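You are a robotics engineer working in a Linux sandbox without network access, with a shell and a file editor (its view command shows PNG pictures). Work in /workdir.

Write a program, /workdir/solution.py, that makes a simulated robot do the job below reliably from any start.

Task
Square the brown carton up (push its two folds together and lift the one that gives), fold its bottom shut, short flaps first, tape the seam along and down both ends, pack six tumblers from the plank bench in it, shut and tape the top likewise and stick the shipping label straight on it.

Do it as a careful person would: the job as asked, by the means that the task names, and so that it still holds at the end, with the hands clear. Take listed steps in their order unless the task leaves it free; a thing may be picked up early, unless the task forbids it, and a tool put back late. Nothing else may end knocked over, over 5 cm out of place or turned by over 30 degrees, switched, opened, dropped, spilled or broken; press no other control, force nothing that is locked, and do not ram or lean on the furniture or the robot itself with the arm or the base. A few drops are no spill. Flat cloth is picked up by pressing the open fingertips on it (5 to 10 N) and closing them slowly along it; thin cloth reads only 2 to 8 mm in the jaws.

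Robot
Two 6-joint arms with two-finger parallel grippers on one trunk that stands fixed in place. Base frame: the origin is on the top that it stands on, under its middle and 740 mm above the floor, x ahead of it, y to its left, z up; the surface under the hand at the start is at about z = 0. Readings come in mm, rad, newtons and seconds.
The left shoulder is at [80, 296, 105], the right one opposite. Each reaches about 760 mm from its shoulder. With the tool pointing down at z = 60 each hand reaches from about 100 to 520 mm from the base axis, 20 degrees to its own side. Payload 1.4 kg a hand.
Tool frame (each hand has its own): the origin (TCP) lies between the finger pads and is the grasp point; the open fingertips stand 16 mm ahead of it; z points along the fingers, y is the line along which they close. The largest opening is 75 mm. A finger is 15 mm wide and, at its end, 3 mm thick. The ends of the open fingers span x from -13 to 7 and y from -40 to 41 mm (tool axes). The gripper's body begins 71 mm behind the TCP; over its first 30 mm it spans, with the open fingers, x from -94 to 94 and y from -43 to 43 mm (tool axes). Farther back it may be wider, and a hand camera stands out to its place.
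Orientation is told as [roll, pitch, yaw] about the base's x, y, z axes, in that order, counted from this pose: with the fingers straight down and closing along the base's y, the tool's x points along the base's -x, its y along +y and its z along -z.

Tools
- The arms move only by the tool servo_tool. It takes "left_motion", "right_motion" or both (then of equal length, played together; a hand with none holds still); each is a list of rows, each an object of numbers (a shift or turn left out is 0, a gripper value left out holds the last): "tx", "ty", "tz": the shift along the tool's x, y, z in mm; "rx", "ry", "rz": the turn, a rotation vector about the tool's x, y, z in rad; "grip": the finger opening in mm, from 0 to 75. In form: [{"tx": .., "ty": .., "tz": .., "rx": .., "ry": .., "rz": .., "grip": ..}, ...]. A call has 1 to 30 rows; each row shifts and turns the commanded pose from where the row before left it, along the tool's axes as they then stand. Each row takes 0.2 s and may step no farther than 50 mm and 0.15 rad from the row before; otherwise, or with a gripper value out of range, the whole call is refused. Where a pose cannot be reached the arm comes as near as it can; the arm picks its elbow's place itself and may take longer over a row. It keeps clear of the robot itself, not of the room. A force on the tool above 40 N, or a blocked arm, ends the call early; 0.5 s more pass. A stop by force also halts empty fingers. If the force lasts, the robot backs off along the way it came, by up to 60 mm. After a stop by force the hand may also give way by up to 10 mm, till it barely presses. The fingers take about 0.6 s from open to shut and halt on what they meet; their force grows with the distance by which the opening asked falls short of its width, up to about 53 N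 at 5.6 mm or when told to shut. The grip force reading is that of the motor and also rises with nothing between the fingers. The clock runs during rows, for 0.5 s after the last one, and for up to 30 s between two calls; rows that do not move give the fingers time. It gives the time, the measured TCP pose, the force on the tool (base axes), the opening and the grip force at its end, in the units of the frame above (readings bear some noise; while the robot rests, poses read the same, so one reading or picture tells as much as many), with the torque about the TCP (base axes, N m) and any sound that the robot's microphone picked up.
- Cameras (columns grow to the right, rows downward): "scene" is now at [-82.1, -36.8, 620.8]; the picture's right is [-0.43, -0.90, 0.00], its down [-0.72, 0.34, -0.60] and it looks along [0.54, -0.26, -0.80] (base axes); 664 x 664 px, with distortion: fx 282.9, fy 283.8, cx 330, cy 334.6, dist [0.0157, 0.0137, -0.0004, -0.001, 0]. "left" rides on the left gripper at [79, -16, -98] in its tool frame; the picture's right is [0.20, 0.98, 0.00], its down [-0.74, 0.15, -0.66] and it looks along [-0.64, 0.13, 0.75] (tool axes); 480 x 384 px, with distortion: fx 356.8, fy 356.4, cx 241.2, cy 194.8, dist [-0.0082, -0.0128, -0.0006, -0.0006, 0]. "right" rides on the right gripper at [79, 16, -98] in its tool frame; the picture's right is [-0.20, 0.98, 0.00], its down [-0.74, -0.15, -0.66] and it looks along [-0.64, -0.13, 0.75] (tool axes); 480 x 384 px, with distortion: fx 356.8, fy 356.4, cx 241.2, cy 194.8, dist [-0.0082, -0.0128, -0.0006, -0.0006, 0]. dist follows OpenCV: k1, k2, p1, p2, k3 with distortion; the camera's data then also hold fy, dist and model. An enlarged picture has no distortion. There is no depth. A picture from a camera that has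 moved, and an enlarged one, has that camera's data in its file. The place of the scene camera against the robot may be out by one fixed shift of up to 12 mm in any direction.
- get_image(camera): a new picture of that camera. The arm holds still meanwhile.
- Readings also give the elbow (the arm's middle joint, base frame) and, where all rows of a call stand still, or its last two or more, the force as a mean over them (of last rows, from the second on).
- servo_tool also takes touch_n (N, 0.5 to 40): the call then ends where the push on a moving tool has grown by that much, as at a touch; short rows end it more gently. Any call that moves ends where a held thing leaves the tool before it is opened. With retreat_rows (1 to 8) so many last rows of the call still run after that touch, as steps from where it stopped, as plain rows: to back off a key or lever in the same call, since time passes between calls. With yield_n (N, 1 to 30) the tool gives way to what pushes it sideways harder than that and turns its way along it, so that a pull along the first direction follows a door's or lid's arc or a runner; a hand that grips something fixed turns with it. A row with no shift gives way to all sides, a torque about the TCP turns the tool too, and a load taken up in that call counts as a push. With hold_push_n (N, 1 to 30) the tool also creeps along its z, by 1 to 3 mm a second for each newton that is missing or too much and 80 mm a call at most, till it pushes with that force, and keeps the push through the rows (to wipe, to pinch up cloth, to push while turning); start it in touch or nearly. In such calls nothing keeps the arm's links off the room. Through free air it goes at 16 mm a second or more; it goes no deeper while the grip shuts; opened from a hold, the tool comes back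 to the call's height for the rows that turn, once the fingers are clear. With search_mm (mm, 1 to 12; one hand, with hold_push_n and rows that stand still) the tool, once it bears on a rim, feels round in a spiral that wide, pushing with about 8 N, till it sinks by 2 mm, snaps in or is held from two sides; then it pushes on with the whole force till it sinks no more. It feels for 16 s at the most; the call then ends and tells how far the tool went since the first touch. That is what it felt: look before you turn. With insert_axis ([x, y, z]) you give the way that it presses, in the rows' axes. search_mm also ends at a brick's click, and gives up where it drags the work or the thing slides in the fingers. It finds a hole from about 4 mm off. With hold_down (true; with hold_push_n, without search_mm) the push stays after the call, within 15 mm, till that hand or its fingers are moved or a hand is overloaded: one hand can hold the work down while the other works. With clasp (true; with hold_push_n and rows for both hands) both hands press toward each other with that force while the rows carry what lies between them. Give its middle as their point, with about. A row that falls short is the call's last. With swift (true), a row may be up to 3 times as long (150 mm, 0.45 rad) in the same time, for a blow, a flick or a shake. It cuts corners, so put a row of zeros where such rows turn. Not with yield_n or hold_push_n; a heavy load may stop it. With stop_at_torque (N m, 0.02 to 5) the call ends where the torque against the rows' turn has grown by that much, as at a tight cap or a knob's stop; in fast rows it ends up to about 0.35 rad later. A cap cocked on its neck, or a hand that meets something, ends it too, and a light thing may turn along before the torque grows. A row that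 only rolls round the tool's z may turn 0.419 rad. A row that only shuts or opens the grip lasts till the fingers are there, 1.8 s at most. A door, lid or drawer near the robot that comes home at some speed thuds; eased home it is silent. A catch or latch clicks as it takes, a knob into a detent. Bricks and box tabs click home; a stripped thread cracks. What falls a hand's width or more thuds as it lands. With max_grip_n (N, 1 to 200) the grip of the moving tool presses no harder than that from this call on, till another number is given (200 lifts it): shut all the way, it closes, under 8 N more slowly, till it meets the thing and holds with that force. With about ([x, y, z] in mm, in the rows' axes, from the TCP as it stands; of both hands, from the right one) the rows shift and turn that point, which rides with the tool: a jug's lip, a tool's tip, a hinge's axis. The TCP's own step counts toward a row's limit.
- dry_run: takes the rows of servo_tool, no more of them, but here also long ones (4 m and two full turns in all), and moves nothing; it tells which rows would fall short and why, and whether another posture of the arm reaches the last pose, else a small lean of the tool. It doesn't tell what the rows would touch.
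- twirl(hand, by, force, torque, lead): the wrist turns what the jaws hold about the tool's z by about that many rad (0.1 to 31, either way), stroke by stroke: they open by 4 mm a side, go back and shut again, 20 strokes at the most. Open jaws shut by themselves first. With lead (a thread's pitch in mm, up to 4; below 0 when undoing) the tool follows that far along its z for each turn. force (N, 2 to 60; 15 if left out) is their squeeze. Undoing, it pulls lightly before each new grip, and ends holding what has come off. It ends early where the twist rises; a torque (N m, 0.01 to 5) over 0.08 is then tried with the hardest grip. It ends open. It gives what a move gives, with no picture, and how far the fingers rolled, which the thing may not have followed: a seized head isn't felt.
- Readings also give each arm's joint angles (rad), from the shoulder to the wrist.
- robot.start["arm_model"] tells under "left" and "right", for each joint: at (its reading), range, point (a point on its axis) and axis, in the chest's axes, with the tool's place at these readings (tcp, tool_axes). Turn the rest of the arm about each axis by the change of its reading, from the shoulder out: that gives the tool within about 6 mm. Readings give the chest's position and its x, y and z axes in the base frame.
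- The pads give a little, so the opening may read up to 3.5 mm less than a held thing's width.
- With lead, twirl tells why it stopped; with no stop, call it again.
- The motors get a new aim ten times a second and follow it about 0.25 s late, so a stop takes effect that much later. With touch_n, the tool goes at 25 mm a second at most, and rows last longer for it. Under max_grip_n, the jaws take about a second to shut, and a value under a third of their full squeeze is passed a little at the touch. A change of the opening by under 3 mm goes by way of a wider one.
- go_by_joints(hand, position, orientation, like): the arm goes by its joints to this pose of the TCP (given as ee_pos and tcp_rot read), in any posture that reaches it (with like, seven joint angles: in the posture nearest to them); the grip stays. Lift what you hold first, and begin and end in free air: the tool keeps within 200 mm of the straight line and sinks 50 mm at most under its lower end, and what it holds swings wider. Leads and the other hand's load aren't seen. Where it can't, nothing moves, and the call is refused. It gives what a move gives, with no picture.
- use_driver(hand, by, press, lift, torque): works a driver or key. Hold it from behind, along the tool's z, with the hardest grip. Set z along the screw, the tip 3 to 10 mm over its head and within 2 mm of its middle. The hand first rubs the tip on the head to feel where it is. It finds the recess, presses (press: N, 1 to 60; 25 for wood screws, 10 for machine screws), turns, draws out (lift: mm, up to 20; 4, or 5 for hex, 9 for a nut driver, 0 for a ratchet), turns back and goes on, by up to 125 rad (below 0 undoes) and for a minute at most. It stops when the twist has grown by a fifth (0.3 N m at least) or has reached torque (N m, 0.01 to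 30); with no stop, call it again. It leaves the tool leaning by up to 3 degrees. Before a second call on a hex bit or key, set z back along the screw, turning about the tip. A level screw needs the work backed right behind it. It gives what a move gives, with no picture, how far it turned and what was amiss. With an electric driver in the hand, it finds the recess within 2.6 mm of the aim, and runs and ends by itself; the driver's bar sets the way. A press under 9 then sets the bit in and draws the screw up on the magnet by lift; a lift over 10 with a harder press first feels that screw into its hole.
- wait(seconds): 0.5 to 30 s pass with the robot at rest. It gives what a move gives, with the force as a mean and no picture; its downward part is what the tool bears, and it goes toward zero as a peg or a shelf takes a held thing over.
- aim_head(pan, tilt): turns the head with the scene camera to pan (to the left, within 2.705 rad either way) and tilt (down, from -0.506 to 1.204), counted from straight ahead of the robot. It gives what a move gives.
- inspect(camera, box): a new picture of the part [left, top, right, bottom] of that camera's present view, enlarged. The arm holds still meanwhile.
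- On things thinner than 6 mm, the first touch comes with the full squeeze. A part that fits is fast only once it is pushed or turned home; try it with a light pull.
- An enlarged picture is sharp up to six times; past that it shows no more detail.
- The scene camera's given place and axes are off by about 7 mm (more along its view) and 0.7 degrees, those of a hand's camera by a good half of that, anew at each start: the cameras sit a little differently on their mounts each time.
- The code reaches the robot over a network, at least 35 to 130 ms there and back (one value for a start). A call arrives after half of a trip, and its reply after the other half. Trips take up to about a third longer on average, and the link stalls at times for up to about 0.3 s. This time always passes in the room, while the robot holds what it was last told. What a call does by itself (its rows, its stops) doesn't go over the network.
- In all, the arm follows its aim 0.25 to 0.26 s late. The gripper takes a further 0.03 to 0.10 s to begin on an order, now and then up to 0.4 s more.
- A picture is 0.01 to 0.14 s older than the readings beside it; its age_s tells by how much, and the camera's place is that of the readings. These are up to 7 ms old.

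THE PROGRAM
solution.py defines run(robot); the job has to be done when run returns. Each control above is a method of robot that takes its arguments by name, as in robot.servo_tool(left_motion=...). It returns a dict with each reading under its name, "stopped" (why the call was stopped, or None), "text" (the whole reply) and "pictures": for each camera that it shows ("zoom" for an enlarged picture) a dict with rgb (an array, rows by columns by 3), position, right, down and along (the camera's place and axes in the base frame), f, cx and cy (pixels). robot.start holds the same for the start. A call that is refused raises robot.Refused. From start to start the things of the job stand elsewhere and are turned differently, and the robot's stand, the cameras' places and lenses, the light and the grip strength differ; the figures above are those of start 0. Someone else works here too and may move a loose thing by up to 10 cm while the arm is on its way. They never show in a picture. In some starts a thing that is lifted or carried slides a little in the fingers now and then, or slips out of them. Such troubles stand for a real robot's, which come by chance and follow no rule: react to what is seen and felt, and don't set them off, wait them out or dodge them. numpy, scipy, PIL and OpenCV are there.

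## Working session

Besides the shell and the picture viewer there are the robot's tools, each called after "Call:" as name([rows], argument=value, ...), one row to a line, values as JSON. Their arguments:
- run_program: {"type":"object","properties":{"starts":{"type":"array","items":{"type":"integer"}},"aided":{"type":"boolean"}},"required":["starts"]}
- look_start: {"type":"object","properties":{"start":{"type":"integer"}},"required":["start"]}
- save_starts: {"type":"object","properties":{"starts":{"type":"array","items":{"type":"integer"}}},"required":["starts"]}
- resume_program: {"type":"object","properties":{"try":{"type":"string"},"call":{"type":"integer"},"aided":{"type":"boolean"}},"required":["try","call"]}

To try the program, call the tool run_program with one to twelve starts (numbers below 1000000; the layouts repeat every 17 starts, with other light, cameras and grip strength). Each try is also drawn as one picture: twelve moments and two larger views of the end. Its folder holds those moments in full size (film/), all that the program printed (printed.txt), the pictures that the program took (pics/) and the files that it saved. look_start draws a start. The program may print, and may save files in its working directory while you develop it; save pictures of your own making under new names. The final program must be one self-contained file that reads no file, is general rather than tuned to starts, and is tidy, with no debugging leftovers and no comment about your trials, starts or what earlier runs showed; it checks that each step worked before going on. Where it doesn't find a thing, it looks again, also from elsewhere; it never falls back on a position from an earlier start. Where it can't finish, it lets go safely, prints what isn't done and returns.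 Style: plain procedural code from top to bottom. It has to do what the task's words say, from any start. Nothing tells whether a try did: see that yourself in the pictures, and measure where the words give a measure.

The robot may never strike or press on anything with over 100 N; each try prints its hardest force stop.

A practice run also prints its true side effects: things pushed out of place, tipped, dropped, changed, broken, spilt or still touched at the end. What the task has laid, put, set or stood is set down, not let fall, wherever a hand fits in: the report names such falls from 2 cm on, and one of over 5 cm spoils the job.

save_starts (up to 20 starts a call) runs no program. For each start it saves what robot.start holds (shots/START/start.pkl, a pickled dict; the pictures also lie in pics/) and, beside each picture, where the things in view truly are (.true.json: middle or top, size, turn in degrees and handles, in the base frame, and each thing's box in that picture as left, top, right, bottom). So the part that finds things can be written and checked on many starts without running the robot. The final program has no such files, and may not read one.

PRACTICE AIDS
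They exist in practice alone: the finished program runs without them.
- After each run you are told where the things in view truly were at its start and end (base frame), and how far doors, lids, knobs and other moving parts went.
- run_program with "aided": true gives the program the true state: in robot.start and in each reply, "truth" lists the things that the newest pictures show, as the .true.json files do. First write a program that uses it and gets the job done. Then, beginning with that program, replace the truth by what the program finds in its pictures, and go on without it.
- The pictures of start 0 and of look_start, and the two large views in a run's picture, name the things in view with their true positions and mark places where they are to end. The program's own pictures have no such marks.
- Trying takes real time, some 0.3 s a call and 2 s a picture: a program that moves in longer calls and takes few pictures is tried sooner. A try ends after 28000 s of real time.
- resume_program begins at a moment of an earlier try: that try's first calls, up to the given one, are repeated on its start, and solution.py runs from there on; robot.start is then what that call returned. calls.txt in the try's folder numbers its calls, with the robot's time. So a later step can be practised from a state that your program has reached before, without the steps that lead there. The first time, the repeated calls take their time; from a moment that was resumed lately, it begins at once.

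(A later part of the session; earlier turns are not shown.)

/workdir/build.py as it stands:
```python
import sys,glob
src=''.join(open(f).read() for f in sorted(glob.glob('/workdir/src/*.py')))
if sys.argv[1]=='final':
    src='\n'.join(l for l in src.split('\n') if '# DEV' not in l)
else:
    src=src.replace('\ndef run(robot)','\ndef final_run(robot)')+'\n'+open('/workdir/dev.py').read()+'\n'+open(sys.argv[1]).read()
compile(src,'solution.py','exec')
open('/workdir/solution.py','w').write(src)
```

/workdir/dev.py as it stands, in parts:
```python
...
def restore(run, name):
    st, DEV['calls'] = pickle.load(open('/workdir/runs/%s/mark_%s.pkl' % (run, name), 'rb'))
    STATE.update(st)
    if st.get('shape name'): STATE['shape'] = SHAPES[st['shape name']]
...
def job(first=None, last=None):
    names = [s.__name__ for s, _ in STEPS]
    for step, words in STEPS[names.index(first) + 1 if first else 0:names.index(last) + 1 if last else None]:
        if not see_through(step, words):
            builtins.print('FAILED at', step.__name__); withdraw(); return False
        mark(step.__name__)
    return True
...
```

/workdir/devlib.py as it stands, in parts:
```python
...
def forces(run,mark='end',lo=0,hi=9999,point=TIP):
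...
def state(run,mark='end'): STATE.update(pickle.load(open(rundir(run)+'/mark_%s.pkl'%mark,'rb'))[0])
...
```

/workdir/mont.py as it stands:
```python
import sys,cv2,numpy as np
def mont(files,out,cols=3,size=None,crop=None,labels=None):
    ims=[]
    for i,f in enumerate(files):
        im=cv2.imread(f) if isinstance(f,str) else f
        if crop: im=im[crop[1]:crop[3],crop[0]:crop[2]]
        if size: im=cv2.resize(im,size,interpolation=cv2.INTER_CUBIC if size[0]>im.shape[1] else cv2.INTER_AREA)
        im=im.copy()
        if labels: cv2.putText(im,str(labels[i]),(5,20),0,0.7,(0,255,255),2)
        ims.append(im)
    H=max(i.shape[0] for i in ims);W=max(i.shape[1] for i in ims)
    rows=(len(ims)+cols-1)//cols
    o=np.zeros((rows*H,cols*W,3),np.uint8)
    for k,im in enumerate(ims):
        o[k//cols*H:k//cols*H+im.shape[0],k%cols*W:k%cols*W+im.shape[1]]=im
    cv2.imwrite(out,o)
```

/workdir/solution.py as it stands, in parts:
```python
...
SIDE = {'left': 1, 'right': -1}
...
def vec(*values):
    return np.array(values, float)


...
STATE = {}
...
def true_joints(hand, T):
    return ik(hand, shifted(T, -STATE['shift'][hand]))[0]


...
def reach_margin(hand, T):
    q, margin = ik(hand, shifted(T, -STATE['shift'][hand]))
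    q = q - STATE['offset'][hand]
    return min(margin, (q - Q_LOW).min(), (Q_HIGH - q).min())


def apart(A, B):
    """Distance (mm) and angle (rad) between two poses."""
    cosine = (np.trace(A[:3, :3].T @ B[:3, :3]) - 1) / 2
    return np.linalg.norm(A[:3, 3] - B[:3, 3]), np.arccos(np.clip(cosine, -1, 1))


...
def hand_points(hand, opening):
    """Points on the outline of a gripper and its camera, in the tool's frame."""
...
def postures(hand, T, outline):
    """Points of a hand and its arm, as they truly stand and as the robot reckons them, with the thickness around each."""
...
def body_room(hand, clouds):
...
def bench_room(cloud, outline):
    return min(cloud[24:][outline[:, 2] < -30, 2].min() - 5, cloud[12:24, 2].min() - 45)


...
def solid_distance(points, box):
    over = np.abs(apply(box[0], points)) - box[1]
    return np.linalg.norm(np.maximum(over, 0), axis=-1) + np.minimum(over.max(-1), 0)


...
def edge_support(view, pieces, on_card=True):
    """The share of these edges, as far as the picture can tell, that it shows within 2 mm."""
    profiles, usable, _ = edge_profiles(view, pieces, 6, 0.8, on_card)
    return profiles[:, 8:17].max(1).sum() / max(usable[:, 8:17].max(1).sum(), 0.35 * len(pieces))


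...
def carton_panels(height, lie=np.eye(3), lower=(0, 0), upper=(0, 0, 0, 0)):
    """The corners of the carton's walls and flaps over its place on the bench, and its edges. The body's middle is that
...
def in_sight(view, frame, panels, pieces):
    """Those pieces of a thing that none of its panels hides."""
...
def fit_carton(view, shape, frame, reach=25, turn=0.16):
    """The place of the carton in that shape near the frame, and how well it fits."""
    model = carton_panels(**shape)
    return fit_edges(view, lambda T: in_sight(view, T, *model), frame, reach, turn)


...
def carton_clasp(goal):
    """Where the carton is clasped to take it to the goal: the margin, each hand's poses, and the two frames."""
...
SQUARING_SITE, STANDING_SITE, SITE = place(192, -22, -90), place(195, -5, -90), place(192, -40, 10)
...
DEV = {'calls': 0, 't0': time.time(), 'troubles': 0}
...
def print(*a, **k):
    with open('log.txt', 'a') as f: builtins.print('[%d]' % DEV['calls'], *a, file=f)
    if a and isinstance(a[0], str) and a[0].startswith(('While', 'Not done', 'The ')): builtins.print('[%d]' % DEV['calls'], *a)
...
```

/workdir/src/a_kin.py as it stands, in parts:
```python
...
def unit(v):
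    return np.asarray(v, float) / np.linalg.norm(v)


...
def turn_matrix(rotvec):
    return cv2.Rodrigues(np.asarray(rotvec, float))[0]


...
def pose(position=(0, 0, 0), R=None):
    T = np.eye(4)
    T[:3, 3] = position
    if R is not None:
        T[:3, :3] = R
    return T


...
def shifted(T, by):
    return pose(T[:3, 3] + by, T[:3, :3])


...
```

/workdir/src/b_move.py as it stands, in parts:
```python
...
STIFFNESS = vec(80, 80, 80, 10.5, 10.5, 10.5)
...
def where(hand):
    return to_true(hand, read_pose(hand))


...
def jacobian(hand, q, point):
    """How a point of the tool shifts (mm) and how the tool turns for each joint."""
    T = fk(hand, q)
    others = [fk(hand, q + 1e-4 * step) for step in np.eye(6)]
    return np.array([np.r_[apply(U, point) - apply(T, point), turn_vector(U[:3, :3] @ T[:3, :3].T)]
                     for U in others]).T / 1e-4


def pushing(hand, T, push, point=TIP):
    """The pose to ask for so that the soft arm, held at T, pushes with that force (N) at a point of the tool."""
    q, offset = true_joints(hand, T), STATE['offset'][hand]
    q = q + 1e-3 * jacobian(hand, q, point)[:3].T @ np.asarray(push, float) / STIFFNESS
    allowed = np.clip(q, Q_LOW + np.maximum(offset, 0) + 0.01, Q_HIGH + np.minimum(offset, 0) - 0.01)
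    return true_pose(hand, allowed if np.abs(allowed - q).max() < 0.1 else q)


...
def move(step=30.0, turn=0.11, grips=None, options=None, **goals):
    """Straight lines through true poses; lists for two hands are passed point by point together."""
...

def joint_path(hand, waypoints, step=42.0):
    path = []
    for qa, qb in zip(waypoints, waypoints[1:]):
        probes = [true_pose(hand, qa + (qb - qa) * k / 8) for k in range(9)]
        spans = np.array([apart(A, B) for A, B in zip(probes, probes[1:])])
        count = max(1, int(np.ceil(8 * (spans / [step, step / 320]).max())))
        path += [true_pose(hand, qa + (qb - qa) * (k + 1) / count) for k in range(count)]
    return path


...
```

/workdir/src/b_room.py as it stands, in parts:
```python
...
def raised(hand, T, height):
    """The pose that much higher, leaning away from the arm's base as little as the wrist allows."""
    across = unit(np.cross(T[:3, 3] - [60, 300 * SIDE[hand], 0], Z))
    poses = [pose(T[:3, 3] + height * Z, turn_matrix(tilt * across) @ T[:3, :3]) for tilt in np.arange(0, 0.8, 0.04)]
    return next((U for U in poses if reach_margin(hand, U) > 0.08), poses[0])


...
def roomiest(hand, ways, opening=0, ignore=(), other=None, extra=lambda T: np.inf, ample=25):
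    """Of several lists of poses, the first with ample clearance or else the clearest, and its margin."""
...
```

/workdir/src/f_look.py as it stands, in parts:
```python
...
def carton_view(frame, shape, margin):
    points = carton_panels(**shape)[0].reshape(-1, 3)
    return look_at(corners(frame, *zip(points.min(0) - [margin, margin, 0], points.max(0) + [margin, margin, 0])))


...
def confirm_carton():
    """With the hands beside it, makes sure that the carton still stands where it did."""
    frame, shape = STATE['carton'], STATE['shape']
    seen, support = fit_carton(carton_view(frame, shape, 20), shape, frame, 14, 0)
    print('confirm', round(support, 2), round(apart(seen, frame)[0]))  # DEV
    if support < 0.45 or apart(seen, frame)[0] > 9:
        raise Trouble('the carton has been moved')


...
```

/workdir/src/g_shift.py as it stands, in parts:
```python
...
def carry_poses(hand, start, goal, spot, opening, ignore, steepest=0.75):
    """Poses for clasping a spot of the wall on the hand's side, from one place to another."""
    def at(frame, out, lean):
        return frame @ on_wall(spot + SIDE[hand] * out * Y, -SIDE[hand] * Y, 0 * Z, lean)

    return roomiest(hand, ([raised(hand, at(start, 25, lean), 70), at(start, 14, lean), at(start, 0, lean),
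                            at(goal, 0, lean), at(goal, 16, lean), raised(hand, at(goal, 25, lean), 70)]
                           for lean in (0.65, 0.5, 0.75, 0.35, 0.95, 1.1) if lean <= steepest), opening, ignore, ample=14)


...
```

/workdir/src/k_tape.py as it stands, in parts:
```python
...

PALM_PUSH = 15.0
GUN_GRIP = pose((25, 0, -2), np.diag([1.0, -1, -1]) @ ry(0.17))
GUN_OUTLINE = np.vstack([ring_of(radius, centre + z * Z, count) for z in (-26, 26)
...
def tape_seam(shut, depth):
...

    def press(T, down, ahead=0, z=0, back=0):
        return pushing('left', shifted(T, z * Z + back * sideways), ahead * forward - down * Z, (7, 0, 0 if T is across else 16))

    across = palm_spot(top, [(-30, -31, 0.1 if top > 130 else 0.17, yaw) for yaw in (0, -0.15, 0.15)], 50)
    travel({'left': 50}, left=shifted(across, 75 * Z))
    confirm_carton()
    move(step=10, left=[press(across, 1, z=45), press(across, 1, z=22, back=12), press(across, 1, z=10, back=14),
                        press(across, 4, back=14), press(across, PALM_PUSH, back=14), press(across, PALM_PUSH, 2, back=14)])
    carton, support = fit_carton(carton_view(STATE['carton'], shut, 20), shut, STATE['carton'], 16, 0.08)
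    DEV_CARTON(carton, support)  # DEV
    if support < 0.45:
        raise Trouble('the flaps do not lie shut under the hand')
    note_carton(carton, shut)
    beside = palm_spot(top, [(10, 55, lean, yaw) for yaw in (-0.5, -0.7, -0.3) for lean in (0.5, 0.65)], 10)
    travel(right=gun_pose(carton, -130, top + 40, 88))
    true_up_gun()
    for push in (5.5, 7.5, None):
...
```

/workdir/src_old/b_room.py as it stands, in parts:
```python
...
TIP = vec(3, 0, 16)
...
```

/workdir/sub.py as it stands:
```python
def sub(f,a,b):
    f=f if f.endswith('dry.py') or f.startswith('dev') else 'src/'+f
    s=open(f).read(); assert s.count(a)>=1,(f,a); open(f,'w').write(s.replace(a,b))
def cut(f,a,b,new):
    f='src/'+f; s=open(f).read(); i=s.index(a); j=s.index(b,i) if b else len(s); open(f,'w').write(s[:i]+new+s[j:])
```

View /workdir/v/a.png

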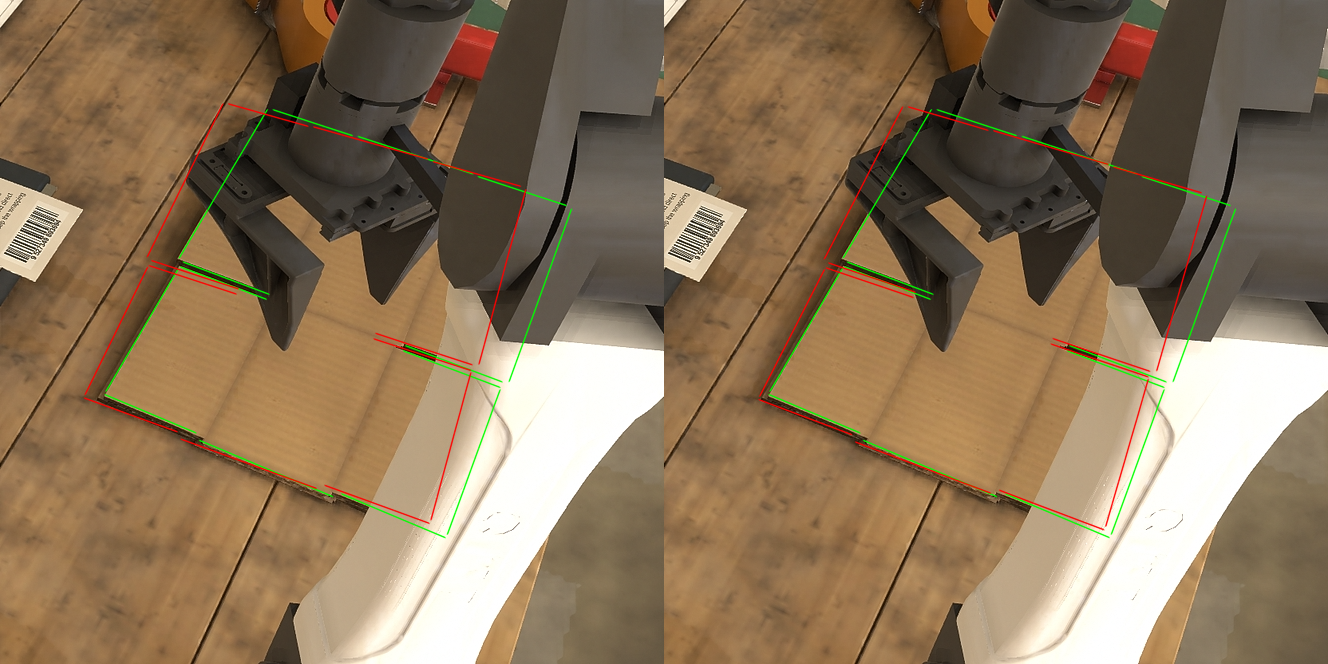

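```bash
cd /workdir; cat > t.py <<'EOF'
from sub import sub, cut
sub('f_look.py','''    seen, support = fit_carton(carton_view(frame, shape, 20), shape, frame, 14, 0)
    print('confirm', round(support, 2), round(apart(seen, frame)[0]))  # DEV
    if support < 0.45 or apart(seen, frame)[0] > 9:
''','''    view = carton_view(frame, shape, 20)
    seen, support = fit_carton(view, shape, frame, 14, 0)
    unmoved = edge_support(view, in_sight(view, frame, *carton_panels(**shape)))
    print('confirm', round(unmoved, 2), round(support, 2), round(apart(seen, frame)[0]))  # DEV
    if max(support, unmoved) < 0.45 or (apart(seen, frame)[0] > 9 and support > unmoved + 0.05):
''')
EOF
python3 t.py
cat >> devlib.py <<'EOF'
def why(hand,T,opening=0,ignore=()):
    o=hand_points(hand,opening); clouds,thick=postures(hand,T,o)
    d={'reach':100*reach_margin(hand,T)+15,'body':body_room(hand,clouds),'bench':bench_room(clouds[0],o)}
    for n,b in STATE['solids'].items():
        if n not in ignore: d[n]=(solid_distance(clouds[0],b)-thick).min()
    return [(k,round(float(v))) for k,v in sorted(d.items(),key=lambda kv:kv[1])[:3]]
def load(run,mark='end'):
    state(run,mark)
    if STATE.get('shape name'): STATE['shape']=globals()[STATE['shape name']]
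EOF
cat > t.py <<'EOF'
from devlib import *
load('072_start2','trouble1')
m,poses,a,b=carton_clasp(STANDING_SITE); print(m)
for h in SIDE:
    for T in poses[h]: print(h,T[:3,3].round(),T[:3,2].round(2),why(h,T,45,['carton']), true_joints(h,T))
forces('072_start0','trouble1',228,232,point=vec(7,0,0))
forces('053_start2','end',480,500,point=vec(7,0,0))
EOF
python3 t.py; awk '/^def tape_seam/{p=1} p' runs/053_start2/solution.py | head -50
```

```text
-33.10155480991718
left [219. 204. 151.] [-0.07 -0.73 -0.68] [('reach', 12), ('body', 46), ('tumbler 5', 57)] [ 0.01 -0.48  2.14  1.57  0.75 -1.69]
left [218. 193.  81.] [-0.07 -0.73 -0.68] [('body', 22), ('tumbler 5', 23), ('reach', 46)] [ 0.09 -0.52  2.44  1.22  0.75 -1.57]
left [217. 179.  81.] [-0.07 -0.73 -0.68] [('tumbler 5', 24), ('body', 28), ('reach', 55)] [ 0.19 -0.55  2.45  1.13  0.76 -1.43]
left [195. 109.  81.] [ 0.   -0.73 -0.68] [('body', 4), ('reach', 62), ('tumbler 5', 68)] [ 0.73 -0.7   2.57  0.65  0.99 -0.65]
left [195. 125.  81.] [ 0.   -0.73 -0.68] [('body', -2), ('reach', 62), ('tumbler 5', 65)] [ 0.64 -0.74  2.57  0.74  0.94 -0.74]
left [195. 134. 151.] [ 0.   -0.73 -0.68] [('body', 17), ('reach', 64), ('tumbler 5', 65)] [ 0.58 -0.71  2.28  1.04  0.91 -0.8 ]
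right [194. -73. 162.] [ 0.07  0.79 -0.61] [('body', 53), ('reach', 90), ('gun', 128)] [ 0.75 -0.58  2.29  0.66  1.01 -0.5 ]
right [195. -62.  92.] [ 0.07  0.79 -0.61] [('body', 49), ('reach', 64), ('bench', 71)] [ 0.79 -0.53  2.55  0.34  1.04 -0.47]
right [196. -48.  92.] [ 0.07  0.79 -0.61] [('body', 60), ('reach', 66), ('bench', 71)] [ 0.83 -0.48  2.53  0.29  1.07 -0.43]
right [ 195. -120.   92.] [ 0.    0.8  -0.61] [('body', 28), ('reach', 65), ('bench', 71)] [ 0.48 -0.61  2.53  0.67  0.79 -0.86]
right [ 195. -136.   92.] [ 0.    0.8  -0.61] [('body', 24), ('reach', 66), ('bench', 71)] [ 0.39 -0.62  2.52  0.77  0.74 -0.98]
right [ 195. -145.  162.] [ 0.    0.8  -0.61] [('body', 35), ('reach', 58), ('gun', 120)] [ 0.33 -0.6   2.23  1.11  0.72 -1.05]
228 l tip [265. 265. 466.] F [-0.1 -0.6 -0.4] | r tip [ 304. -609.  126.] F [1.  1.3 4.9]
229 l tip [162. -58. 243.] F [-0.4  0.5  0.1] | r tip [ 304. -610.  127.] F [1.1 1.5 4.4]
231 l tip [157. -48. 183.] F [  1.2   4.2 -17. ] | r tip [ 297. -617.  117.] F [3.2 3.1 7.4]
480 l tip [137. -45.  95.] F [  4.4   0.2 -14.3] | r tip [ 372. -129.  330.] F [-0.7 -1.1  5.2]
481 l tip [137. -45.  95.] F [  4.2   0.4 -14.2] | r tip [325. -10. 337.] F [1.1 2.  5.5]
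482 l tip [137. -45.  95.] F [  4.3   0.2 -14.2] | r tip [320.  -9. 240.] F [2.7 2.9 3.2]
483 l tip [137. -45.  95.] F [  4.3   0.2 -14.2] | r tip [313. -11. 239.] F [2.  2.6 3. ]
484 l tip [137. -45.  95.] F [  4.3   0.2 -14.2] | r tip [312. -11. 239.] F [-1.3 -0.7  3.1]
485 l tip [137. -45.  95.] F [  4.3   0.2 -14.2] | r tip [311. -12. 240.] F [-3.8 -2.3  3.8]
486 l tip [137. -45.  95.] F [  4.3   0.2 -14.2] | r tip [310. -13. 244.] F [-8.3 -4.   3.6]
487 l tip [137. -45.  95.] F [  4.3   0.2 -14.2] | r tip [311. -13. 247.] F [-8.9 -6.1  3. ]
488 l tip [136. -45.  95.] F [  4.2   1.4 -13.8] | r tip [312. -13. 253.] F [-9.1 -5.6  3.2]
489 l tip [136. -45.  95.] F [  4.2   1.4 -13.8] | r tip [312. -13. 259.] F [-9.6 -6.2  3. ]
490 l tip [136. -45.  95.] F [  4.2   1.4 -13.8] | r tip [312. -13. 270.] F [-9.3 -4.6  3. ]
491 l tip [136. -45.  95.] F [  4.4   1.4 -13.9] | r tip [312. -13. 279.] F [-9.3 -4.6  3.3]
492 l tip [136. -45.  95.] F [  4.3   1.4 -13.9] | r tip [312. -13. 286.] F [-9.2 -4.3  3.3]
493 l tip [136. -45.  95.] F [  4.3   1.4 -13.9] | r tip [314. -13. 289.] F [-1.6  0.1  4.7]
494 l tip [136. -45.  95.] F [  4.3   1.4 -13.9] | r tip [306. -14. 303.] F [-1.3  0.2  5.1]
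495 l tip [136. -45.  95.] F [  4.4   1.4 -13.9] | r tip [301. -15. 312.] F [0.6 0.8 5.6]
496 l tip [136. -45.  95.] F [  4.2   1.4 -13.8] | r tip [287. -17. 313.] F [1.3 1.6 5.4]
497 l tip [136. -45.  95.] F [  4.2   1.5 -13.8] | r tip [283. -18. 312.] F [0.4 1.7 1.2]
498 l tip [136. -45.  95.] F [  4.3   1.5 -13.8] | r tip [281. -19. 311.] F [ 0.5  2.  -1.1]
499 l tip [136. -45.  95.] F [  4.1   1.2 -13.9] | r tip [266. -22. 312.] F [ 0.1  1.4 -1.3]
500 l tip [136. -45.  95.] F [  4.1   1.2 -13.9] | r tip [244. -25. 312.] F [-0.2  0.7 -1.6]
def tape_seam(carton, top):
    """The left hand holds the flaps shut; the gun rolls up the far end, along the seam and down the near end.
    Tells whether it laid one unbroken strip and cut it off."""
    grip, forward = STATE['gun grip'], carton[:3, 0]
    roller = apply(inverse(grip), ROLLER)
    _, across, beside = palm_spots(carton, top)

    def roll(*stations):
        move(step=8, turn=0.06, right=[
            pushing('right', gun_pose(carton, along, top + z, slope) @ grip, -onward * forward - down * Z, roller)
            for along, z, slope, onward, down in stations])
        print(stations[-1], apply(inverse(carton) @ where('right'), roller).round() - top * Z, gap('right'), STATE['reading'].get('heard'))  # DEV
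        return str(STATE['reading'].get('heard'))

    def press(T, down, ahead=0, z=0):
        return pushing('left', shifted(T, z * Z), ahead * forward - down * Z, (7, 0, -15 if T is across else 16))

    travel({'left': 50}, left=shifted(across, 75 * Z))
    move(step=10, left=[press(across, 2, z=30), press(across, 5), press(across, PALM_PUSH), press(across, PALM_PUSH, 2)])
    note_carton(carton, top)
    travel(right=gun_pose(carton, -128, top + 40, 88) @ grip)
    heard = roll((-128, -53, 88, 0, 0), (-116, -53, 88, 0, 0), (-116, -53, 88, 6, 0))
    heard += roll((-116, -4, 88, 6, -1), (-116, 8, 88, 3, -2), (-108, 18, 88, 1, -1))
    move(left=press(across, PALM_PUSH))
    heard += roll((-96, 18, 88, 0, 0))
    heard += roll((-95, 12, 88, 0, 3), (-92, 12, 88, 0.5, 6))
    heard += roll((-45, 12, 88, 1, 6))
    snap(BOX)  # DEV
    heard += roll((-45, 12, 88, 0, 6))
    move(step=12, left=[press(across, 2), press(across, 0, z=20)])
    move(step=12, grips={'left': 10}, left=[press(beside, 0, z=25), press(beside, 4), press(beside, PALM_PUSH)])
    heard += roll((0, 12, 65, 1, 6), (40, 12, 50, 1, 6), (95, 12, 35, 1, 6))
    heard += roll((102, 12, 30, 1, 4.5), (112, 12, 30, 1, 1), (126, 8, 30, 0, 0), (126, -11, 30, 0, 0))
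    move(left=press(beside, PALM_PUSH, -2))
    heard += roll((116, -11, 30, -3, 0), (116, -12, 30, -6.5, 0.5))
    heard += roll((116, -53, 30, -6.5, 1))
    snap(BOX)  # DEV
    cut = any('snap' in roll((116, -53, slope, -4, 0)) for slope in (42, 52, 62))
    roll((135, -53, 50, 0, 0), (145, 30, 55, 0, 0))
    move(step=15, left=[press(beside, 2), press(beside, 0, z=60)])
    return cut and 'rip' in heard and 'snap' not in heard

# ---- development harness (never part of the final program)
import pickle, time, json, os, traceback
np.set_printoptions(precision=2, suppress=True, linewidth=220)
DEV = {'calls': 0, 't0': time.time()}
class Counted:
    def __init__(s, robot): s._r = robot; s.start = robot.start; s.Refused = robot.Refused
    def __getattr__(s, name):
        f = getattr(s._r, name)
```

```bash
cd /workdir; cat > t.py <<'EOF'
from sub import sub, cut
sub('b_room.py','''    return next((U for U in poses if reach_margin(hand, U) > 0.08), poses[0])''','''    return max(poses, key=lambda U: min(0.08, reach_margin(hand, U)))''')
sub('b_move.py','''def joint_path(''','''def lean_on(hand, push, point=TIP):
    """Pushes from where the hand stands, as hard as told or as far as a joint may lag before the arm counts as blocked."""
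    T = where(hand)
    lag = np.abs(1e-3 * jacobian(hand, true_joints(hand, T), point)[:3].T @ push / STIFFNESS).max()
    move(step=10, **{hand: pushing(hand, T, push * min(1, 0.305 / lag), point)})


def joint_path(''')
sub('k_tape.py','''    def press(T, down, ahead=0, z=0, back=0):
        return pushing('left', shifted(T, z * Z + back * sideways), ahead * forward - down * Z, (7, 0, 0 if T is across else 16))
''','''    def press(T, down, z=0, back=0):
        return pushing('left', shifted(T, z * Z + back * sideways), -down * Z, PALM if T is across else TIP)
''')
sub('k_tape.py','''                        press(across, 4, back=14), press(across, PALM_PUSH, back=14), press(across, PALM_PUSH, 2, back=14)])
''','''                        press(across, 4, back=14), press(across, 10, back=14)])
    lean_on('left', 2 * forward - PALM_PUSH * Z, PALM)
''')
sub('k_tape.py','''press(beside, 4), press(beside, PALM_PUSH)])
''','''press(beside, 4), press(beside, 10)])
    lean_on('left', -PALM_PUSH * Z)
''')
sub('k_tape.py','''    move(left=press(beside, PALM_PUSH, -2))
''','''    lean_on('left', -2 * forward - PALM_PUSH * Z)
''')
sub('k_tape.py','''PALM_PUSH = 15.0
''','''PALM, PALM_PUSH = vec(7, 0, 0), 15.0
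''')
EOF
python3 t.py
cat > t.py <<'EOF'
from devlib import *
load('072_start2','trouble1')
m,poses,a,b=carton_clasp(STANDING_SITE); print(m)
T=poses['left'][1]
for t in np.arange(0,.8,.1):
    across = unit(np.cross(T[:3, 3] - [60, 300, 0], Z)); U=pose(T[:3, 3] + 70 * Z, turn_matrix(t * across) @ T[:3, :3]); print(true_joints('left',U),reach_margin('left',U))
print(STATE['offset'])
EOF
python3 t.py
cat > e.py <<'EOF'
def experiment(robot):
    DEV['halt']=1; restore('072_start0','fold_bottom_long_flaps'); job('fold_bottom_long_flaps')
EOF
python3 build.py e.py; sed -n '209,211p' runs/072_start0/calls.txt | cut -c1-100
```

```text
-32.483051095119706
[ 0.09 -0.51  2.15  1.5   0.75 -1.57] 0.038439895189923856
[ 0.03 -0.57  2.2   1.48  0.7  -1.66] 0.051813215358626596
[-0.03 -0.62  2.25  1.48  0.64 -1.75] 0.05249276977121342
[-0.1  -0.66  2.3   1.5   0.58 -1.88] 0.035753536287276066
[-0.18 -0.69  2.34  1.54  0.51 -2.03] -0.00460075595500653
[-0.27 -0.69  2.39  1.61  0.45 -2.24] -0.17917413133507054
[-0.36 -0.67  2.44  1.72  0.4  -2.5 ] -0.4451363801738464
[-0.45 -0.61  2.5   1.85  0.36 -2.83] -0.7719734920811057
{'left': array([ 0.01,  0.01, -0.01,  0.13,  0.03, -0.02]), 'right': array([ 0.01,  0.  , -0.02, -0.  ,  0.02, -0.01])}
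209 422.1 s inspect
210 425.0 s get_image
211 426.8 s inspect
```

Call:
resume_program(try="072_start0", call=209, aided=true)

```text
start 0: the program ran to its end; ended at 469 s after 23 calls; force stops 0; side effects: carton right bottom is still touched; tape gun is still touched; picture: runs/073_start0/film.png
truly, at the start (base frame, mm): tumbler middle [315.0, -142.0, 29.0], turned -34.0 degrees; brown carton inside top [215.0, -459.0, 74.0], turned -48.0 degrees; tumbler middle [351.0, -256.0, 29.0], turned -64.0 degrees; tumbler middle [171.0, -127.0, 29.0], turned -77.0 degrees; tumbler middle [250.0, -197.0, 29.0], turned -54.0 degrees; tumbler middle [475.0, -276.0, 29.0], turned -133.0 degrees; tumbler middle [272.0, -50.0, 29.0], turned -69.0 degrees; shipping label middle [414.0, -134.0, 75.0], turned -40.0 degrees; brown carton front top flap middle [306.0, -379.0, 2.0], turned to 0.0 degrees (shut 90.0, open 0.0); brown carton left top flap middle [283.0, -359.0, 8.0], turned to 0.0 degrees (shut 90.0, open 0.0); label feeder middle [436.0, -109.0, 38.0], turned -40.0 degrees; brown carton back top flap middle [399.0, -483.0, 11.0], turned to 0.0 degrees (shut 90.0, open 0.0); brown carton left wall middle [225.0, -410.0, 8.0], turned to 2.0 degrees (shut 90.0, open 0.0); brown carton back wall middle [338.0, -537.0, 11.0], turned to 178.0 degrees (shut 90.0, open 0.0); brown carton left bottom flap middle [167.0, -462.0, 8.0], turned to 0.0 degrees (shut 90.0, open 0.0); brown carton front bottom flap middle [184.0, -487.0, 2.0], turned to 0.0 degrees (shut 90.0, open 0.0)
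truly, at the end (base frame, mm): brown carton middle [166.0, 97.0, 116.0], turned -158.0 degrees; tumbler middle [463.0, -362.0, 29.0], turned -80.0 degrees; tumbler middle [381.0, 139.0, 29.0], turned -37.0 degrees; tumbler middle [498.0, -443.0, 29.0], turned 180.0 degrees; tumbler middle [475.0, -276.0, 29.0], turned -133.0 degrees; shipping label middle [414.0, -134.0, 75.0], turned -40.0 degrees; brown carton back bottom flap middle [198.0, -48.0, 197.0], turned to -6.9 degrees (shut 90.0, open 0.0); red tape gun middle [330.0, -564.0, 125.0], turned 38.0 degrees; brown carton right bottom flap middle [108.0, -6.0, 186.0], turned to 36.9 degrees (shut 90.0, open 0.0); brown carton back wall middle [196.0, -44.0, 116.0], turned to 100.0 degrees (shut 90.0, open 0.0); brown carton right wall middle [87.0, -11.0, 116.0], turned to 80.0 degrees (shut 90.0, open 0.0); brown carton front bottom flap middle [164.0, 101.0, 197.0], turned to -7.8 degrees (shut 90.0, open 0.0); brown carton right top flap middle [86.0, -11.0, 39.0], turned to -1.3 degrees (shut 90.0, open 0.0); brown carton front top flap middle [164.0, 101.0, 35.0], turned to -8.0 degrees (shut 90.0, open 0.0); brown carton left top flap middle [276.0, 64.0, 39.0], turned to -0.6 degrees (shut 90.0, open 0.0); label feeder middle [436.0, -109.0, 38.0], turned -40.0 degrees
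truly, parts that move: brown carton front top flap turns from 90 (shut) to 0 (open) degrees: 0 at the start, -20.3 to 0.4 on the way, -8 at the end; brown carton left top flap turns from 90 (shut) to 0 (open) degrees: 0 at the start, -0.6 to 0 on the way, -0.6 at the end; brown carton back top flap turns from 90 (shut) to 0 (open) degrees: 0 at the start, -0.1 to 20.5 on the way, 8.5 at the end; brown carton left wall turns from 90 (shut) to 0 (open) degrees: 2 at the start, 2 to 135 on the way, 80 at the end; brown carton back wall turns from 90 (shut) to 0 (open) degrees: 178 at the start, 45 to 178 on the way, 100 at the end; brown carton left bottom flap turns from 90 (shut) to 0 (open) degrees: 0 at the start, 0 to 68.6 on the way, 38.3 at the end; brown carton front bottom flap turns from 90 (shut) to 0 (open) degrees: 0 at the start, -33.3 to 0.1 on the way, -7.8 at the end; brown carton back bottom flap turns from 90 (shut) to 0 (open) degrees: 0 at the start, -32 to 0 on the way, -6.9 at the end
[230] While taping the bottom: the carton has been moved
halted
calls 232 clock 469 real 429
```

```bash
cd /workdir; cat > t.py <<'EOF'
from sub import sub, cut
sub('g_shift.py','''    return roomiest(hand, ([raised(hand, at(start, 25, lean), 70), at(start, 14, lean), at(start, 0, lean),
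                            at(goal, 0, lean), at(goal, 16, lean), raised(hand, at(goal, 25, lean), 70)]
                           for lean in (0.65, 0.5, 0.75, 0.35, 0.95, 1.1) if lean <= steepest), opening, ignore, ample=14)''','''    return roomiest(hand, ([raised(hand, at(start, 25, lean), up), at(start, 14, lean), at(start, 0, lean),
                            at(goal, 0, lean), at(goal, 16, lean), raised(hand, at(goal, 25, lean), 70)]
                           for up in (70, 35) for lean in (0.65, 0.5, 0.75, 0.35, 0.95, 1.1) if lean <= steepest), opening, ignore, ample=14)''')
EOF
python3 t.py; grep -n "lean_on" src/*.py | head; cat > t.py <<'EOF'
from devlib import *
load('072_start2','trouble1')
m,poses,a,b=carton_clasp(STANDING_SITE); print(m)
for h in SIDE:
    for T in poses[h]: print(h,T[:3,3].round(),T[:3,2].round(2),why(h,T,45,['carton']))
EOF
python3 t.py
cat > e.py <<'EOF'
def experiment(robot):
    DEV['halt']=1; job()
EOF
python3 build.py e.py; ./dd 0 | tail -2
```

```text
src/b_move.py:203:def lean_on(hand, push, point=TIP):
src/k_tape.py:158:    lean_on('left', 2 * forward - PALM_PUSH * Z, PALM)
src/k_tape.py:187:    lean_on('left', -PALM_PUSH * Z)
src/k_tape.py:191:    lean_on('left', -2 * forward - PALM_PUSH * Z)
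-1.8667211165399067
left [219. 206. 115.] [-0.07 -0.79 -0.61] [('reach', 18), ('body', 24), ('tumbler 5', 41)]
left [218. 195.  80.] [-0.07 -0.79 -0.61] [('tumbler 5', 6), ('body', 19), ('reach', 40)]
left [217. 181.  80.] [-0.07 -0.79 -0.61] [('tumbler 5', 8), ('body', 25), ('reach', 50)]
left [195. 110.  80.] [ 0.   -0.8  -0.61] [('body', 4), ('reach', 55), ('bench', 59)]
left [195. 126.  80.] [ 0.   -0.8  -0.61] [('body', -2), ('reach', 56), ('bench', 59)]
left [195. 135. 150.] [ 0.   -0.8  -0.61] [('body', 8), ('tumbler 5', 63), ('reach', 67)]
right [194. -73. 162.] [ 0.07  0.79 -0.61] [('body', 53), ('reach', 90), ('gun', 128)]
right [195. -62.  92.] [ 0.07  0.79 -0.61] [('body', 49), ('reach', 64), ('bench', 71)]
right [196. -48.  92.] [ 0.07  0.79 -0.61] [('body', 60), ('reach', 66), ('bench', 71)]
right [ 195. -120.   92.] [ 0.    0.8  -0.61] [('body', 28), ('reach', 65), ('bench', 71)]
right [ 195. -136.   92.] [ 0.    0.8  -0.61] [('body', 24), ('reach', 66), ('bench', 71)]
right [ 195. -145.  162.] [ 0.    0.8  -0.61] [('body', 35), ('reach', 58), ('gun', 120)]
== stick_label cpu 2 sim 69 lay_label.r.feeder=-22
== return_feeder cpu 0 sim 0 
```

Call:
run_program(starts=[0,2,4,9], aided=true)

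```text
start 0: the program ran to its end; ended at 403 s after 208 calls; force stops 0; side effects: none; picture: runs/074_start0/film.png
truly, at the start (base frame, mm): tumbler middle [315.0, -142.0, 29.0], turned -34.0 degrees; brown carton inside top [215.0, -459.0, 74.0], turned -48.0 degrees; tumbler middle [351.0, -256.0, 29.0], turned -64.0 degrees; tumbler middle [171.0, -127.0, 29.0], turned -77.0 degrees; tumbler middle [250.0, -197.0, 29.0], turned -54.0 degrees; tumbler middle [475.0, -276.0, 29.0], turned -133.0 degrees; tumbler middle [272.0, -50.0, 29.0], turned -69.0 degrees; shipping label middle [414.0, -134.0, 75.0], turned -40.0 degrees; brown carton front top flap middle [306.0, -379.0, 2.0], turned to 0.0 degrees (shut 90.0, open 0.0); brown carton left top flap middle [283.0, -359.0, 8.0], turned to 0.0 degrees (shut 90.0, open 0.0); label feeder middle [436.0, -109.0, 38.0], turned -40.0 degrees; brown carton back top flap middle [399.0, -483.0, 11.0], turned to 0.0 degrees (shut 90.0, open 0.0); brown carton left wall middle [225.0, -410.0, 8.0], turned to 2.0 degrees (shut 90.0, open 0.0); brown carton back wall middle [338.0, -537.0, 11.0], turned to 178.0 degrees (shut 90.0, open 0.0); brown carton left bottom flap middle [167.0, -462.0, 8.0], turned to 0.0 degrees (shut 90.0, open 0.0); brown carton front bottom flap middle [184.0, -487.0, 2.0], turned to 0.0 degrees (shut 90.0, open 0.0)
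truly, at the end (base frame, mm): brown carton middle [110.0, -8.0, 117.0], turned -94.0 degrees; tumbler middle [463.0, -363.0, 29.0], turned -80.0 degrees; brown carton inside top [181.0, -13.0, 156.0], turned -94.0 degrees; tumbler middle [381.0, 140.0, 29.0], turned -47.0 degrees; tumbler middle [520.0, -441.0, 29.0], turned 0.0 degrees; tumbler middle [359.0, 241.0, 29.0], turned -73.0 degrees; tumbler middle [475.0, -276.0, 29.0], turned -133.0 degrees; shipping label middle [414.0, -134.0, 75.0], turned -40.0 degrees; brown carton back bottom flap middle [254.0, -13.0, 198.0], turned to -1.5 degrees (shut 90.0, open 0.0); brown carton right bottom flap middle [175.0, -76.0, 158.0], turned to 90.7 degrees (shut 90.0, open 0.0); brown carton left bottom flap middle [187.0, 55.0, 158.0], turned to 90.0 degrees (shut 90.0, open 0.0); brown carton right wall middle [174.0, -112.0, 117.0], turned to 92.2 degrees (shut 90.0, open 0.0); brown carton left wall middle [189.0, 91.0, 117.0], turned to 92.2 degrees (shut 90.0, open 0.0); brown carton front bottom flap middle [109.0, -8.0, 198.0], turned to -1.4 degrees (shut 90.0, open 0.0); brown carton back wall middle [253.0, -13.0, 117.0], turned to 87.8 degrees (shut 90.0, open 0.0)
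truly, parts that move: brown carton front top flap turns from 90 (shut) to 0 (open) degrees: 0 at the start, 0 to 0.1 on the way, 0.1 at the end; brown carton left top flap turns from 90 (shut) to 0 (open) degrees: 0 at the start, 0 to 0 on the way, 0 at the end; brown carton back top flap turns from 90 (shut) to 0 (open) degrees: 0 at the start, 0 to 0 on the way, 0 at the end; brown carton left wall turns from 90 (shut) to 0 (open) degrees: 2 at the start, 2 to 134.2 on the way, 92.2 at the end; brown carton back wall turns from 90 (shut) to 0 (open) degrees: 178 at the start, 45.7 to 178 on the way, 87.8 at the end; brown carton left bottom flap turns from 90 (shut) to 0 (open) degrees: 0 at the start, 0 to 152.1 on the way, 90 at the end; brown carton front bottom flap turns from 90 (shut) to 0 (open) degrees: 0 at the start, -1.4 to 0.1 on the way, -1.4 at the end; brown carton back bottom flap turns from 90 (shut) to 0 (open) degrees: 0 at the start, -1.5 to 0 on the way, -1.5 at the end
[90] While making room: a tumbler is not where it was
[206] While folding the short bottom flaps: a short bottom flap has not stayed down
halted
calls 208 clock 400 real 679

start 2: the program ran to its end; ended at 414 s after 222 calls; force stops 0; side effects: none; picture: runs/074_start2/film.png
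truly, at the start (base frame, mm): tumbler middle [269.0, 6.0, 29.0], turned -106.0 degrees; brown carton inside top [144.0, -153.0, 74.0], turned -86.0 degrees; tumbler middle [337.0, 95.0, 29.0], turned -98.0 degrees; tumbler middle [184.0, 84.0, 29.0], turned -82.0 degrees; tumbler middle [309.0, 208.0, 29.0], turned -109.0 degrees; tumbler middle [212.0, 179.0, 29.0], turned -66.0 degrees; tumbler middle [186.0, 9.0, 29.0], turned -96.0 degrees; shipping label middle [384.0, -43.0, 75.0], turned -92.0 degrees; brown carton back top flap middle [275.0, -283.0, 11.0], turned to 0.0 degrees (shut 90.0, open 0.0); carton leaflet middle [591.0, -367.0, 133.0], turned -81.0 degrees; brown carton back wall middle [194.0, -289.0, 11.0], turned to 178.0 degrees (shut 90.0, open 0.0); brown carton front top flap middle [264.0, -143.0, 2.0], turned to 0.0 degrees (shut 90.0, open 0.0); brown carton left top flap middle [258.0, -114.0, 8.0], turned to 0.0 degrees (shut 90.0, open 0.0); label feeder middle [417.0, -45.0, 38.0], turned -92.0 degrees; red tape gun middle [173.0, -487.0, 29.0], turned 15.0 degrees; brown carton left wall middle [181.0, -120.0, 8.0], turned to 2.0 degrees (shut 90.0, open 0.0)
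truly, at the end (base frame, mm): brown carton middle [118.0, -13.0, 117.0], turned -92.0 degrees; tumbler middle [403.0, 195.0, 29.0], turned -78.0 degrees; brown carton inside top [190.0, -15.0, 156.0], turned -92.0 degrees; tumbler middle [363.0, 295.0, 29.0], turned -89.0 degrees; tumbler middle [382.0, -281.0, 29.0], turned -158.0 degrees; tumbler middle [221.0, 357.0, 29.0], turned -38.0 degrees; tumbler middle [386.0, -380.0, 29.0], turned 163.0 degrees; tumbler middle [426.0, -462.0, 29.0], turned -179.0 degrees; shipping label middle [439.0, -39.0, 75.0], turned -95.0 degrees; brown carton right bottom flap middle [187.0, -78.0, 158.0], turned to 90.3 degrees (shut 90.0, open 0.0); brown carton back bottom flap middle [263.0, -11.0, 198.0], turned to -1.5 degrees (shut 90.0, open 0.0); brown carton left bottom flap middle [194.0, 54.0, 158.0], turned to 90.2 degrees (shut 90.0, open 0.0); brown carton right wall middle [187.0, -114.0, 117.0], turned to 92.4 degrees (shut 90.0, open 0.0); brown carton left wall middle [193.0, 90.0, 117.0], turned to 92.4 degrees (shut 90.0, open 0.0); brown carton front bottom flap middle [117.0, -13.0, 198.0], turned to -1.5 degrees (shut 90.0, open 0.0); brown carton back wall middle [262.0, -11.0, 117.0], turned to 87.6 degrees (shut 90.0, open 0.0)
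truly, parts that move: brown carton back top flap turns from 90 (shut) to 0 (open) degrees: 0 at the start, 0 to 0 on the way, 0 at the end; brown carton back wall turns from 90 (shut) to 0 (open) degrees: 178 at the start, 45 to 178 on the way, 87.6 at the end; brown carton front top flap turns from 90 (shut) to 0 (open) degrees: 0 at the start, 0 to 0.1 on the way, 0.1 at the end; brown carton left top flap turns from 90 (shut) to 0 (open) degrees: 0 at the start, 0 to 0.3 on the way, 0.3 at the end; brown carton left wall turns from 90 (shut) to 0 (open) degrees: 2 at the start, 2 to 135 on the way, 92.4 at the end; brown carton left bottom flap turns from 90 (shut) to 0 (open) degrees: 0 at the start, 0 to 152.3 on the way, 90.2 at the end; brown carton front bottom flap turns from 90 (shut) to 0 (open) degrees: 0 at the start, -1.5 to 0.2 on the way, -1.5 at the end; brown carton back bottom flap turns from 90 (shut) to 0 (open) degrees: 0 at the start, -1.5 to 0 on the way, -1.5 at the end
[92] While making room: a tumbler is not where it was
[220] While folding the short bottom flaps: a short bottom flap has not stayed down
halted
calls 222 clock 411 real 683

start 4: the program ran to its end; ended at 398 s after 200 calls; force stops 0; side effects: none; picture: runs/074_start4/film.png
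truly, at the start (base frame, mm): tumbler middle [239.0, -89.0, 29.0], turned -45.0 degrees; tumbler middle [400.0, -301.0, 29.0], turned 38.0 degrees; tumbler middle [239.0, -204.0, 29.0], turned -45.0 degrees; tumbler middle [354.0, -204.0, 29.0], turned -45.0 degrees; tumbler middle [296.0, -146.0, 29.0], turned -45.0 degrees; tumbler middle [182.0, -146.0, 29.0], turned -45.0 degrees; shipping label middle [469.0, -267.0, 75.0], turned -45.0 degrees; label feeder middle [492.0, -243.0, 38.0], turned -45.0 degrees; brown carton left top flap middle [376.0, -387.0, 8.0], turned to 0.0 degrees (shut 90.0, open 0.0); brown carton front top flap middle [400.0, -406.0, 2.0], turned to 0.0 degrees (shut 90.0, open 0.0); brown carton left wall middle [322.0, -442.0, 8.0], turned to 2.0 degrees (shut 90.0, open 0.0); brown carton back top flap middle [499.0, -505.0, 11.0], turned to 0.0 degrees (shut 90.0, open 0.0); brown carton left bottom flap middle [267.0, -497.0, 8.0], turned to 0.0 degrees (shut 90.0, open 0.0); brown carton front bottom flap middle [285.0, -521.0, 2.0], turned to 0.0 degrees (shut 90.0, open 0.0); brown carton back wall middle [442.0, -562.0, 11.0], turned to 178.0 degrees (shut 90.0, open 0.0); brown carton back bottom flap middle [384.0, -620.0, 11.0], turned to 0.0 degrees (shut 90.0, open 0.0)
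truly, at the end (base frame, mm): brown carton middle [117.0, -12.0, 117.0], turned -92.0 degrees; tumbler middle [422.0, -139.0, 29.0], turned 3.0 degrees; brown carton inside top [188.0, -15.0, 156.0], turned -92.0 degrees; tumbler middle [405.0, -38.0, 29.0], turned -26.0 degrees; tumbler middle [362.0, 158.0, 29.0], turned -64.0 degrees; tumbler middle [500.0, -100.0, 29.0], turned 71.0 degrees; tumbler middle [462.0, 121.0, 29.0], turned 144.0 degrees; shipping label middle [469.0, -267.0, 75.0], turned -45.0 degrees; brown carton back bottom flap middle [261.0, -13.0, 198.0], turned to -1.5 degrees (shut 90.0, open 0.0); brown carton right bottom flap middle [185.0, -79.0, 158.0], turned to 90.3 degrees (shut 90.0, open 0.0); brown carton left bottom flap middle [192.0, 54.0, 158.0], turned to 90.4 degrees (shut 90.0, open 0.0); brown carton right wall middle [185.0, -114.0, 117.0], turned to 91.8 degrees (shut 90.0, open 0.0); brown carton front bottom flap middle [116.0, -12.0, 198.0], turned to -1.1 degrees (shut 90.0, open 0.0); brown carton left wall middle [193.0, 89.0, 117.0], turned to 91.8 degrees (shut 90.0, open 0.0); brown carton back wall middle [260.0, -13.0, 117.0], turned to 88.2 degrees (shut 90.0, open 0.0)
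truly, parts that move: brown carton left top flap turns from 90 (shut) to 0 (open) degrees: 0 at the start, 0 to 0 on the way, 0 at the end; brown carton front top flap turns from 90 (shut) to 0 (open) degrees: 0 at the start, 0 to 0.2 on the way, 0.2 at the end; brown carton left wall turns from 90 (shut) to 0 (open) degrees: 2 at the start, 2 to 135 on the way, 91.8 at the end; brown carton back top flap turns from 90 (shut) to 0 (open) degrees: 0 at the start, 0 to 0 on the way, 0 at the end; brown carton left bottom flap turns from 90 (shut) to 0 (open) degrees: 0 at the start, 0 to 153 on the way, 90.4 at the end; brown carton front bottom flap turns from 90 (shut) to 0 (open) degrees: 0 at the start, -1.1 to 0.1 on the way, -1.1 at the end; brown carton back wall turns from 90 (shut) to 0 (open) degrees: 178 at the start, 45 to 178 on the way, 88.2 at the end; brown carton back bottom flap turns from 90 (shut) to 0 (open) degrees: 0 at the start, -1.5 to 0 on the way, -1.5 at the end
[198] While folding the short bottom flaps: a short bottom flap has not stayed down
halted
calls 200 clock 395 real 660

start 9: the program ran to its end; ended at 427 s after 231 calls; force stops 0; side effects: none; picture: runs/074_start9/film.png
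truly, at the start (base frame, mm): tumbler middle [189.0, 83.0, 29.0], turned -100.0 degrees; brown carton inside top [94.0, -78.0, 74.0], turned -91.0 degrees; tumbler middle [343.0, -130.0, 29.0], turned -110.0 degrees; tumbler middle [199.0, 161.0, 29.0], turned -60.0 degrees; tumbler middle [369.0, 267.0, 29.0], turned -89.0 degrees; tumbler middle [278.0, 168.0, 29.0], turned -63.0 degrees; tumbler middle [208.0, 301.0, 29.0], turned -79.0 degrees; shipping label middle [312.0, 22.0, 75.0], turned -81.0 degrees; carton leaflet middle [588.0, -196.0, 133.0], turned -88.0 degrees; brown carton back top flap middle [213.0, -220.0, 11.0], turned to 0.0 degrees (shut 90.0, open 0.0); red tape gun middle [194.0, -430.0, 29.0], turned 0.0 degrees; label feeder middle [344.0, 26.0, 38.0], turned -81.0 degrees; brown carton back wall middle [132.0, -219.0, 11.0], turned to 178.0 degrees (shut 90.0, open 0.0); brown carton front top flap middle [215.0, -80.0, 2.0], turned to 0.0 degrees (shut 90.0, open 0.0); brown carton left top flap middle [212.0, -50.0, 8.0], turned to 0.0 degrees (shut 90.0, open 0.0); brown carton back bottom flap middle [51.0, -218.0, 11.0], turned to 0.0 degrees (shut 90.0, open 0.0)
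truly, at the end (base frame, mm): brown carton middle [118.0, -7.0, 117.0], turned -93.0 degrees; tumbler middle [358.0, 344.0, 29.0], turned -75.0 degrees; brown carton inside top [190.0, -12.0, 156.0], turned -93.0 degrees; tumbler middle [362.0, -201.0, 29.0], turned -123.0 degrees; tumbler middle [279.0, 403.0, 29.0], turned -9.0 degrees; tumbler middle [197.0, 441.0, 29.0], turned -75.0 degrees; tumbler middle [398.0, -280.0, 29.0], turned -130.0 degrees; tumbler middle [421.0, -361.0, 29.0], turned 126.0 degrees; shipping label middle [413.0, 96.0, 75.0], turned -82.0 degrees; brown carton back bottom flap middle [263.0, -10.0, 198.0], turned to -1.5 degrees (shut 90.0, open 0.0); brown carton right bottom flap middle [185.0, -75.0, 158.0], turned to 90.5 degrees (shut 90.0, open 0.0); brown carton left bottom flap middle [196.0, 57.0, 159.0], turned to 89.6 degrees (shut 90.0, open 0.0); brown carton right wall middle [184.0, -110.0, 117.0], turned to 92.4 degrees (shut 90.0, open 0.0); brown carton left wall middle [196.0, 93.0, 117.0], turned to 92.4 degrees (shut 90.0, open 0.0); brown carton front bottom flap middle [117.0, -7.0, 198.0], turned to -1.5 degrees (shut 90.0, open 0.0); brown carton back wall middle [262.0, -10.0, 117.0], turned to 87.6 degrees (shut 90.0, open 0.0)
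truly, parts that move: brown carton back top flap turns from 90 (shut) to 0 (open) degrees: 0 at the start, 0 to 0 on the way, 0 at the end; brown carton back wall turns from 90 (shut) to 0 (open) degrees: 178 at the start, 45 to 178 on the way, 87.6 at the end; brown carton front top flap turns from 90 (shut) to 0 (open) degrees: 0 at the start, 0 to 0.2 on the way, 0.2 at the end; brown carton left top flap turns from 90 (shut) to 0 (open) degrees: 0 at the start, 0 to 0 on the way, 0 at the end; brown carton back bottom flap turns from 90 (shut) to 0 (open) degrees: 0 at the start, -3.7 to 0 on the way, -1.5 at the end; brown carton left wall turns from 90 (shut) to 0 (open) degrees: 2 at the start, 2 to 135 on the way, 92.4 at the end; brown carton left bottom flap turns from 90 (shut) to 0 (open) degrees: 0 at the start, 0 to 151.4 on the way, 89.6 at the end; brown carton front bottom flap turns from 90 (shut) to 0 (open) degrees: 0 at the start, -1.5 to 0.1 on the way, -1.5 at the end
[119] While making room: a tumbler is not where it was
[229] While folding the short bottom flaps: a short bottom flap has not stayed down
halted
calls 231 clock 424 real 718
```

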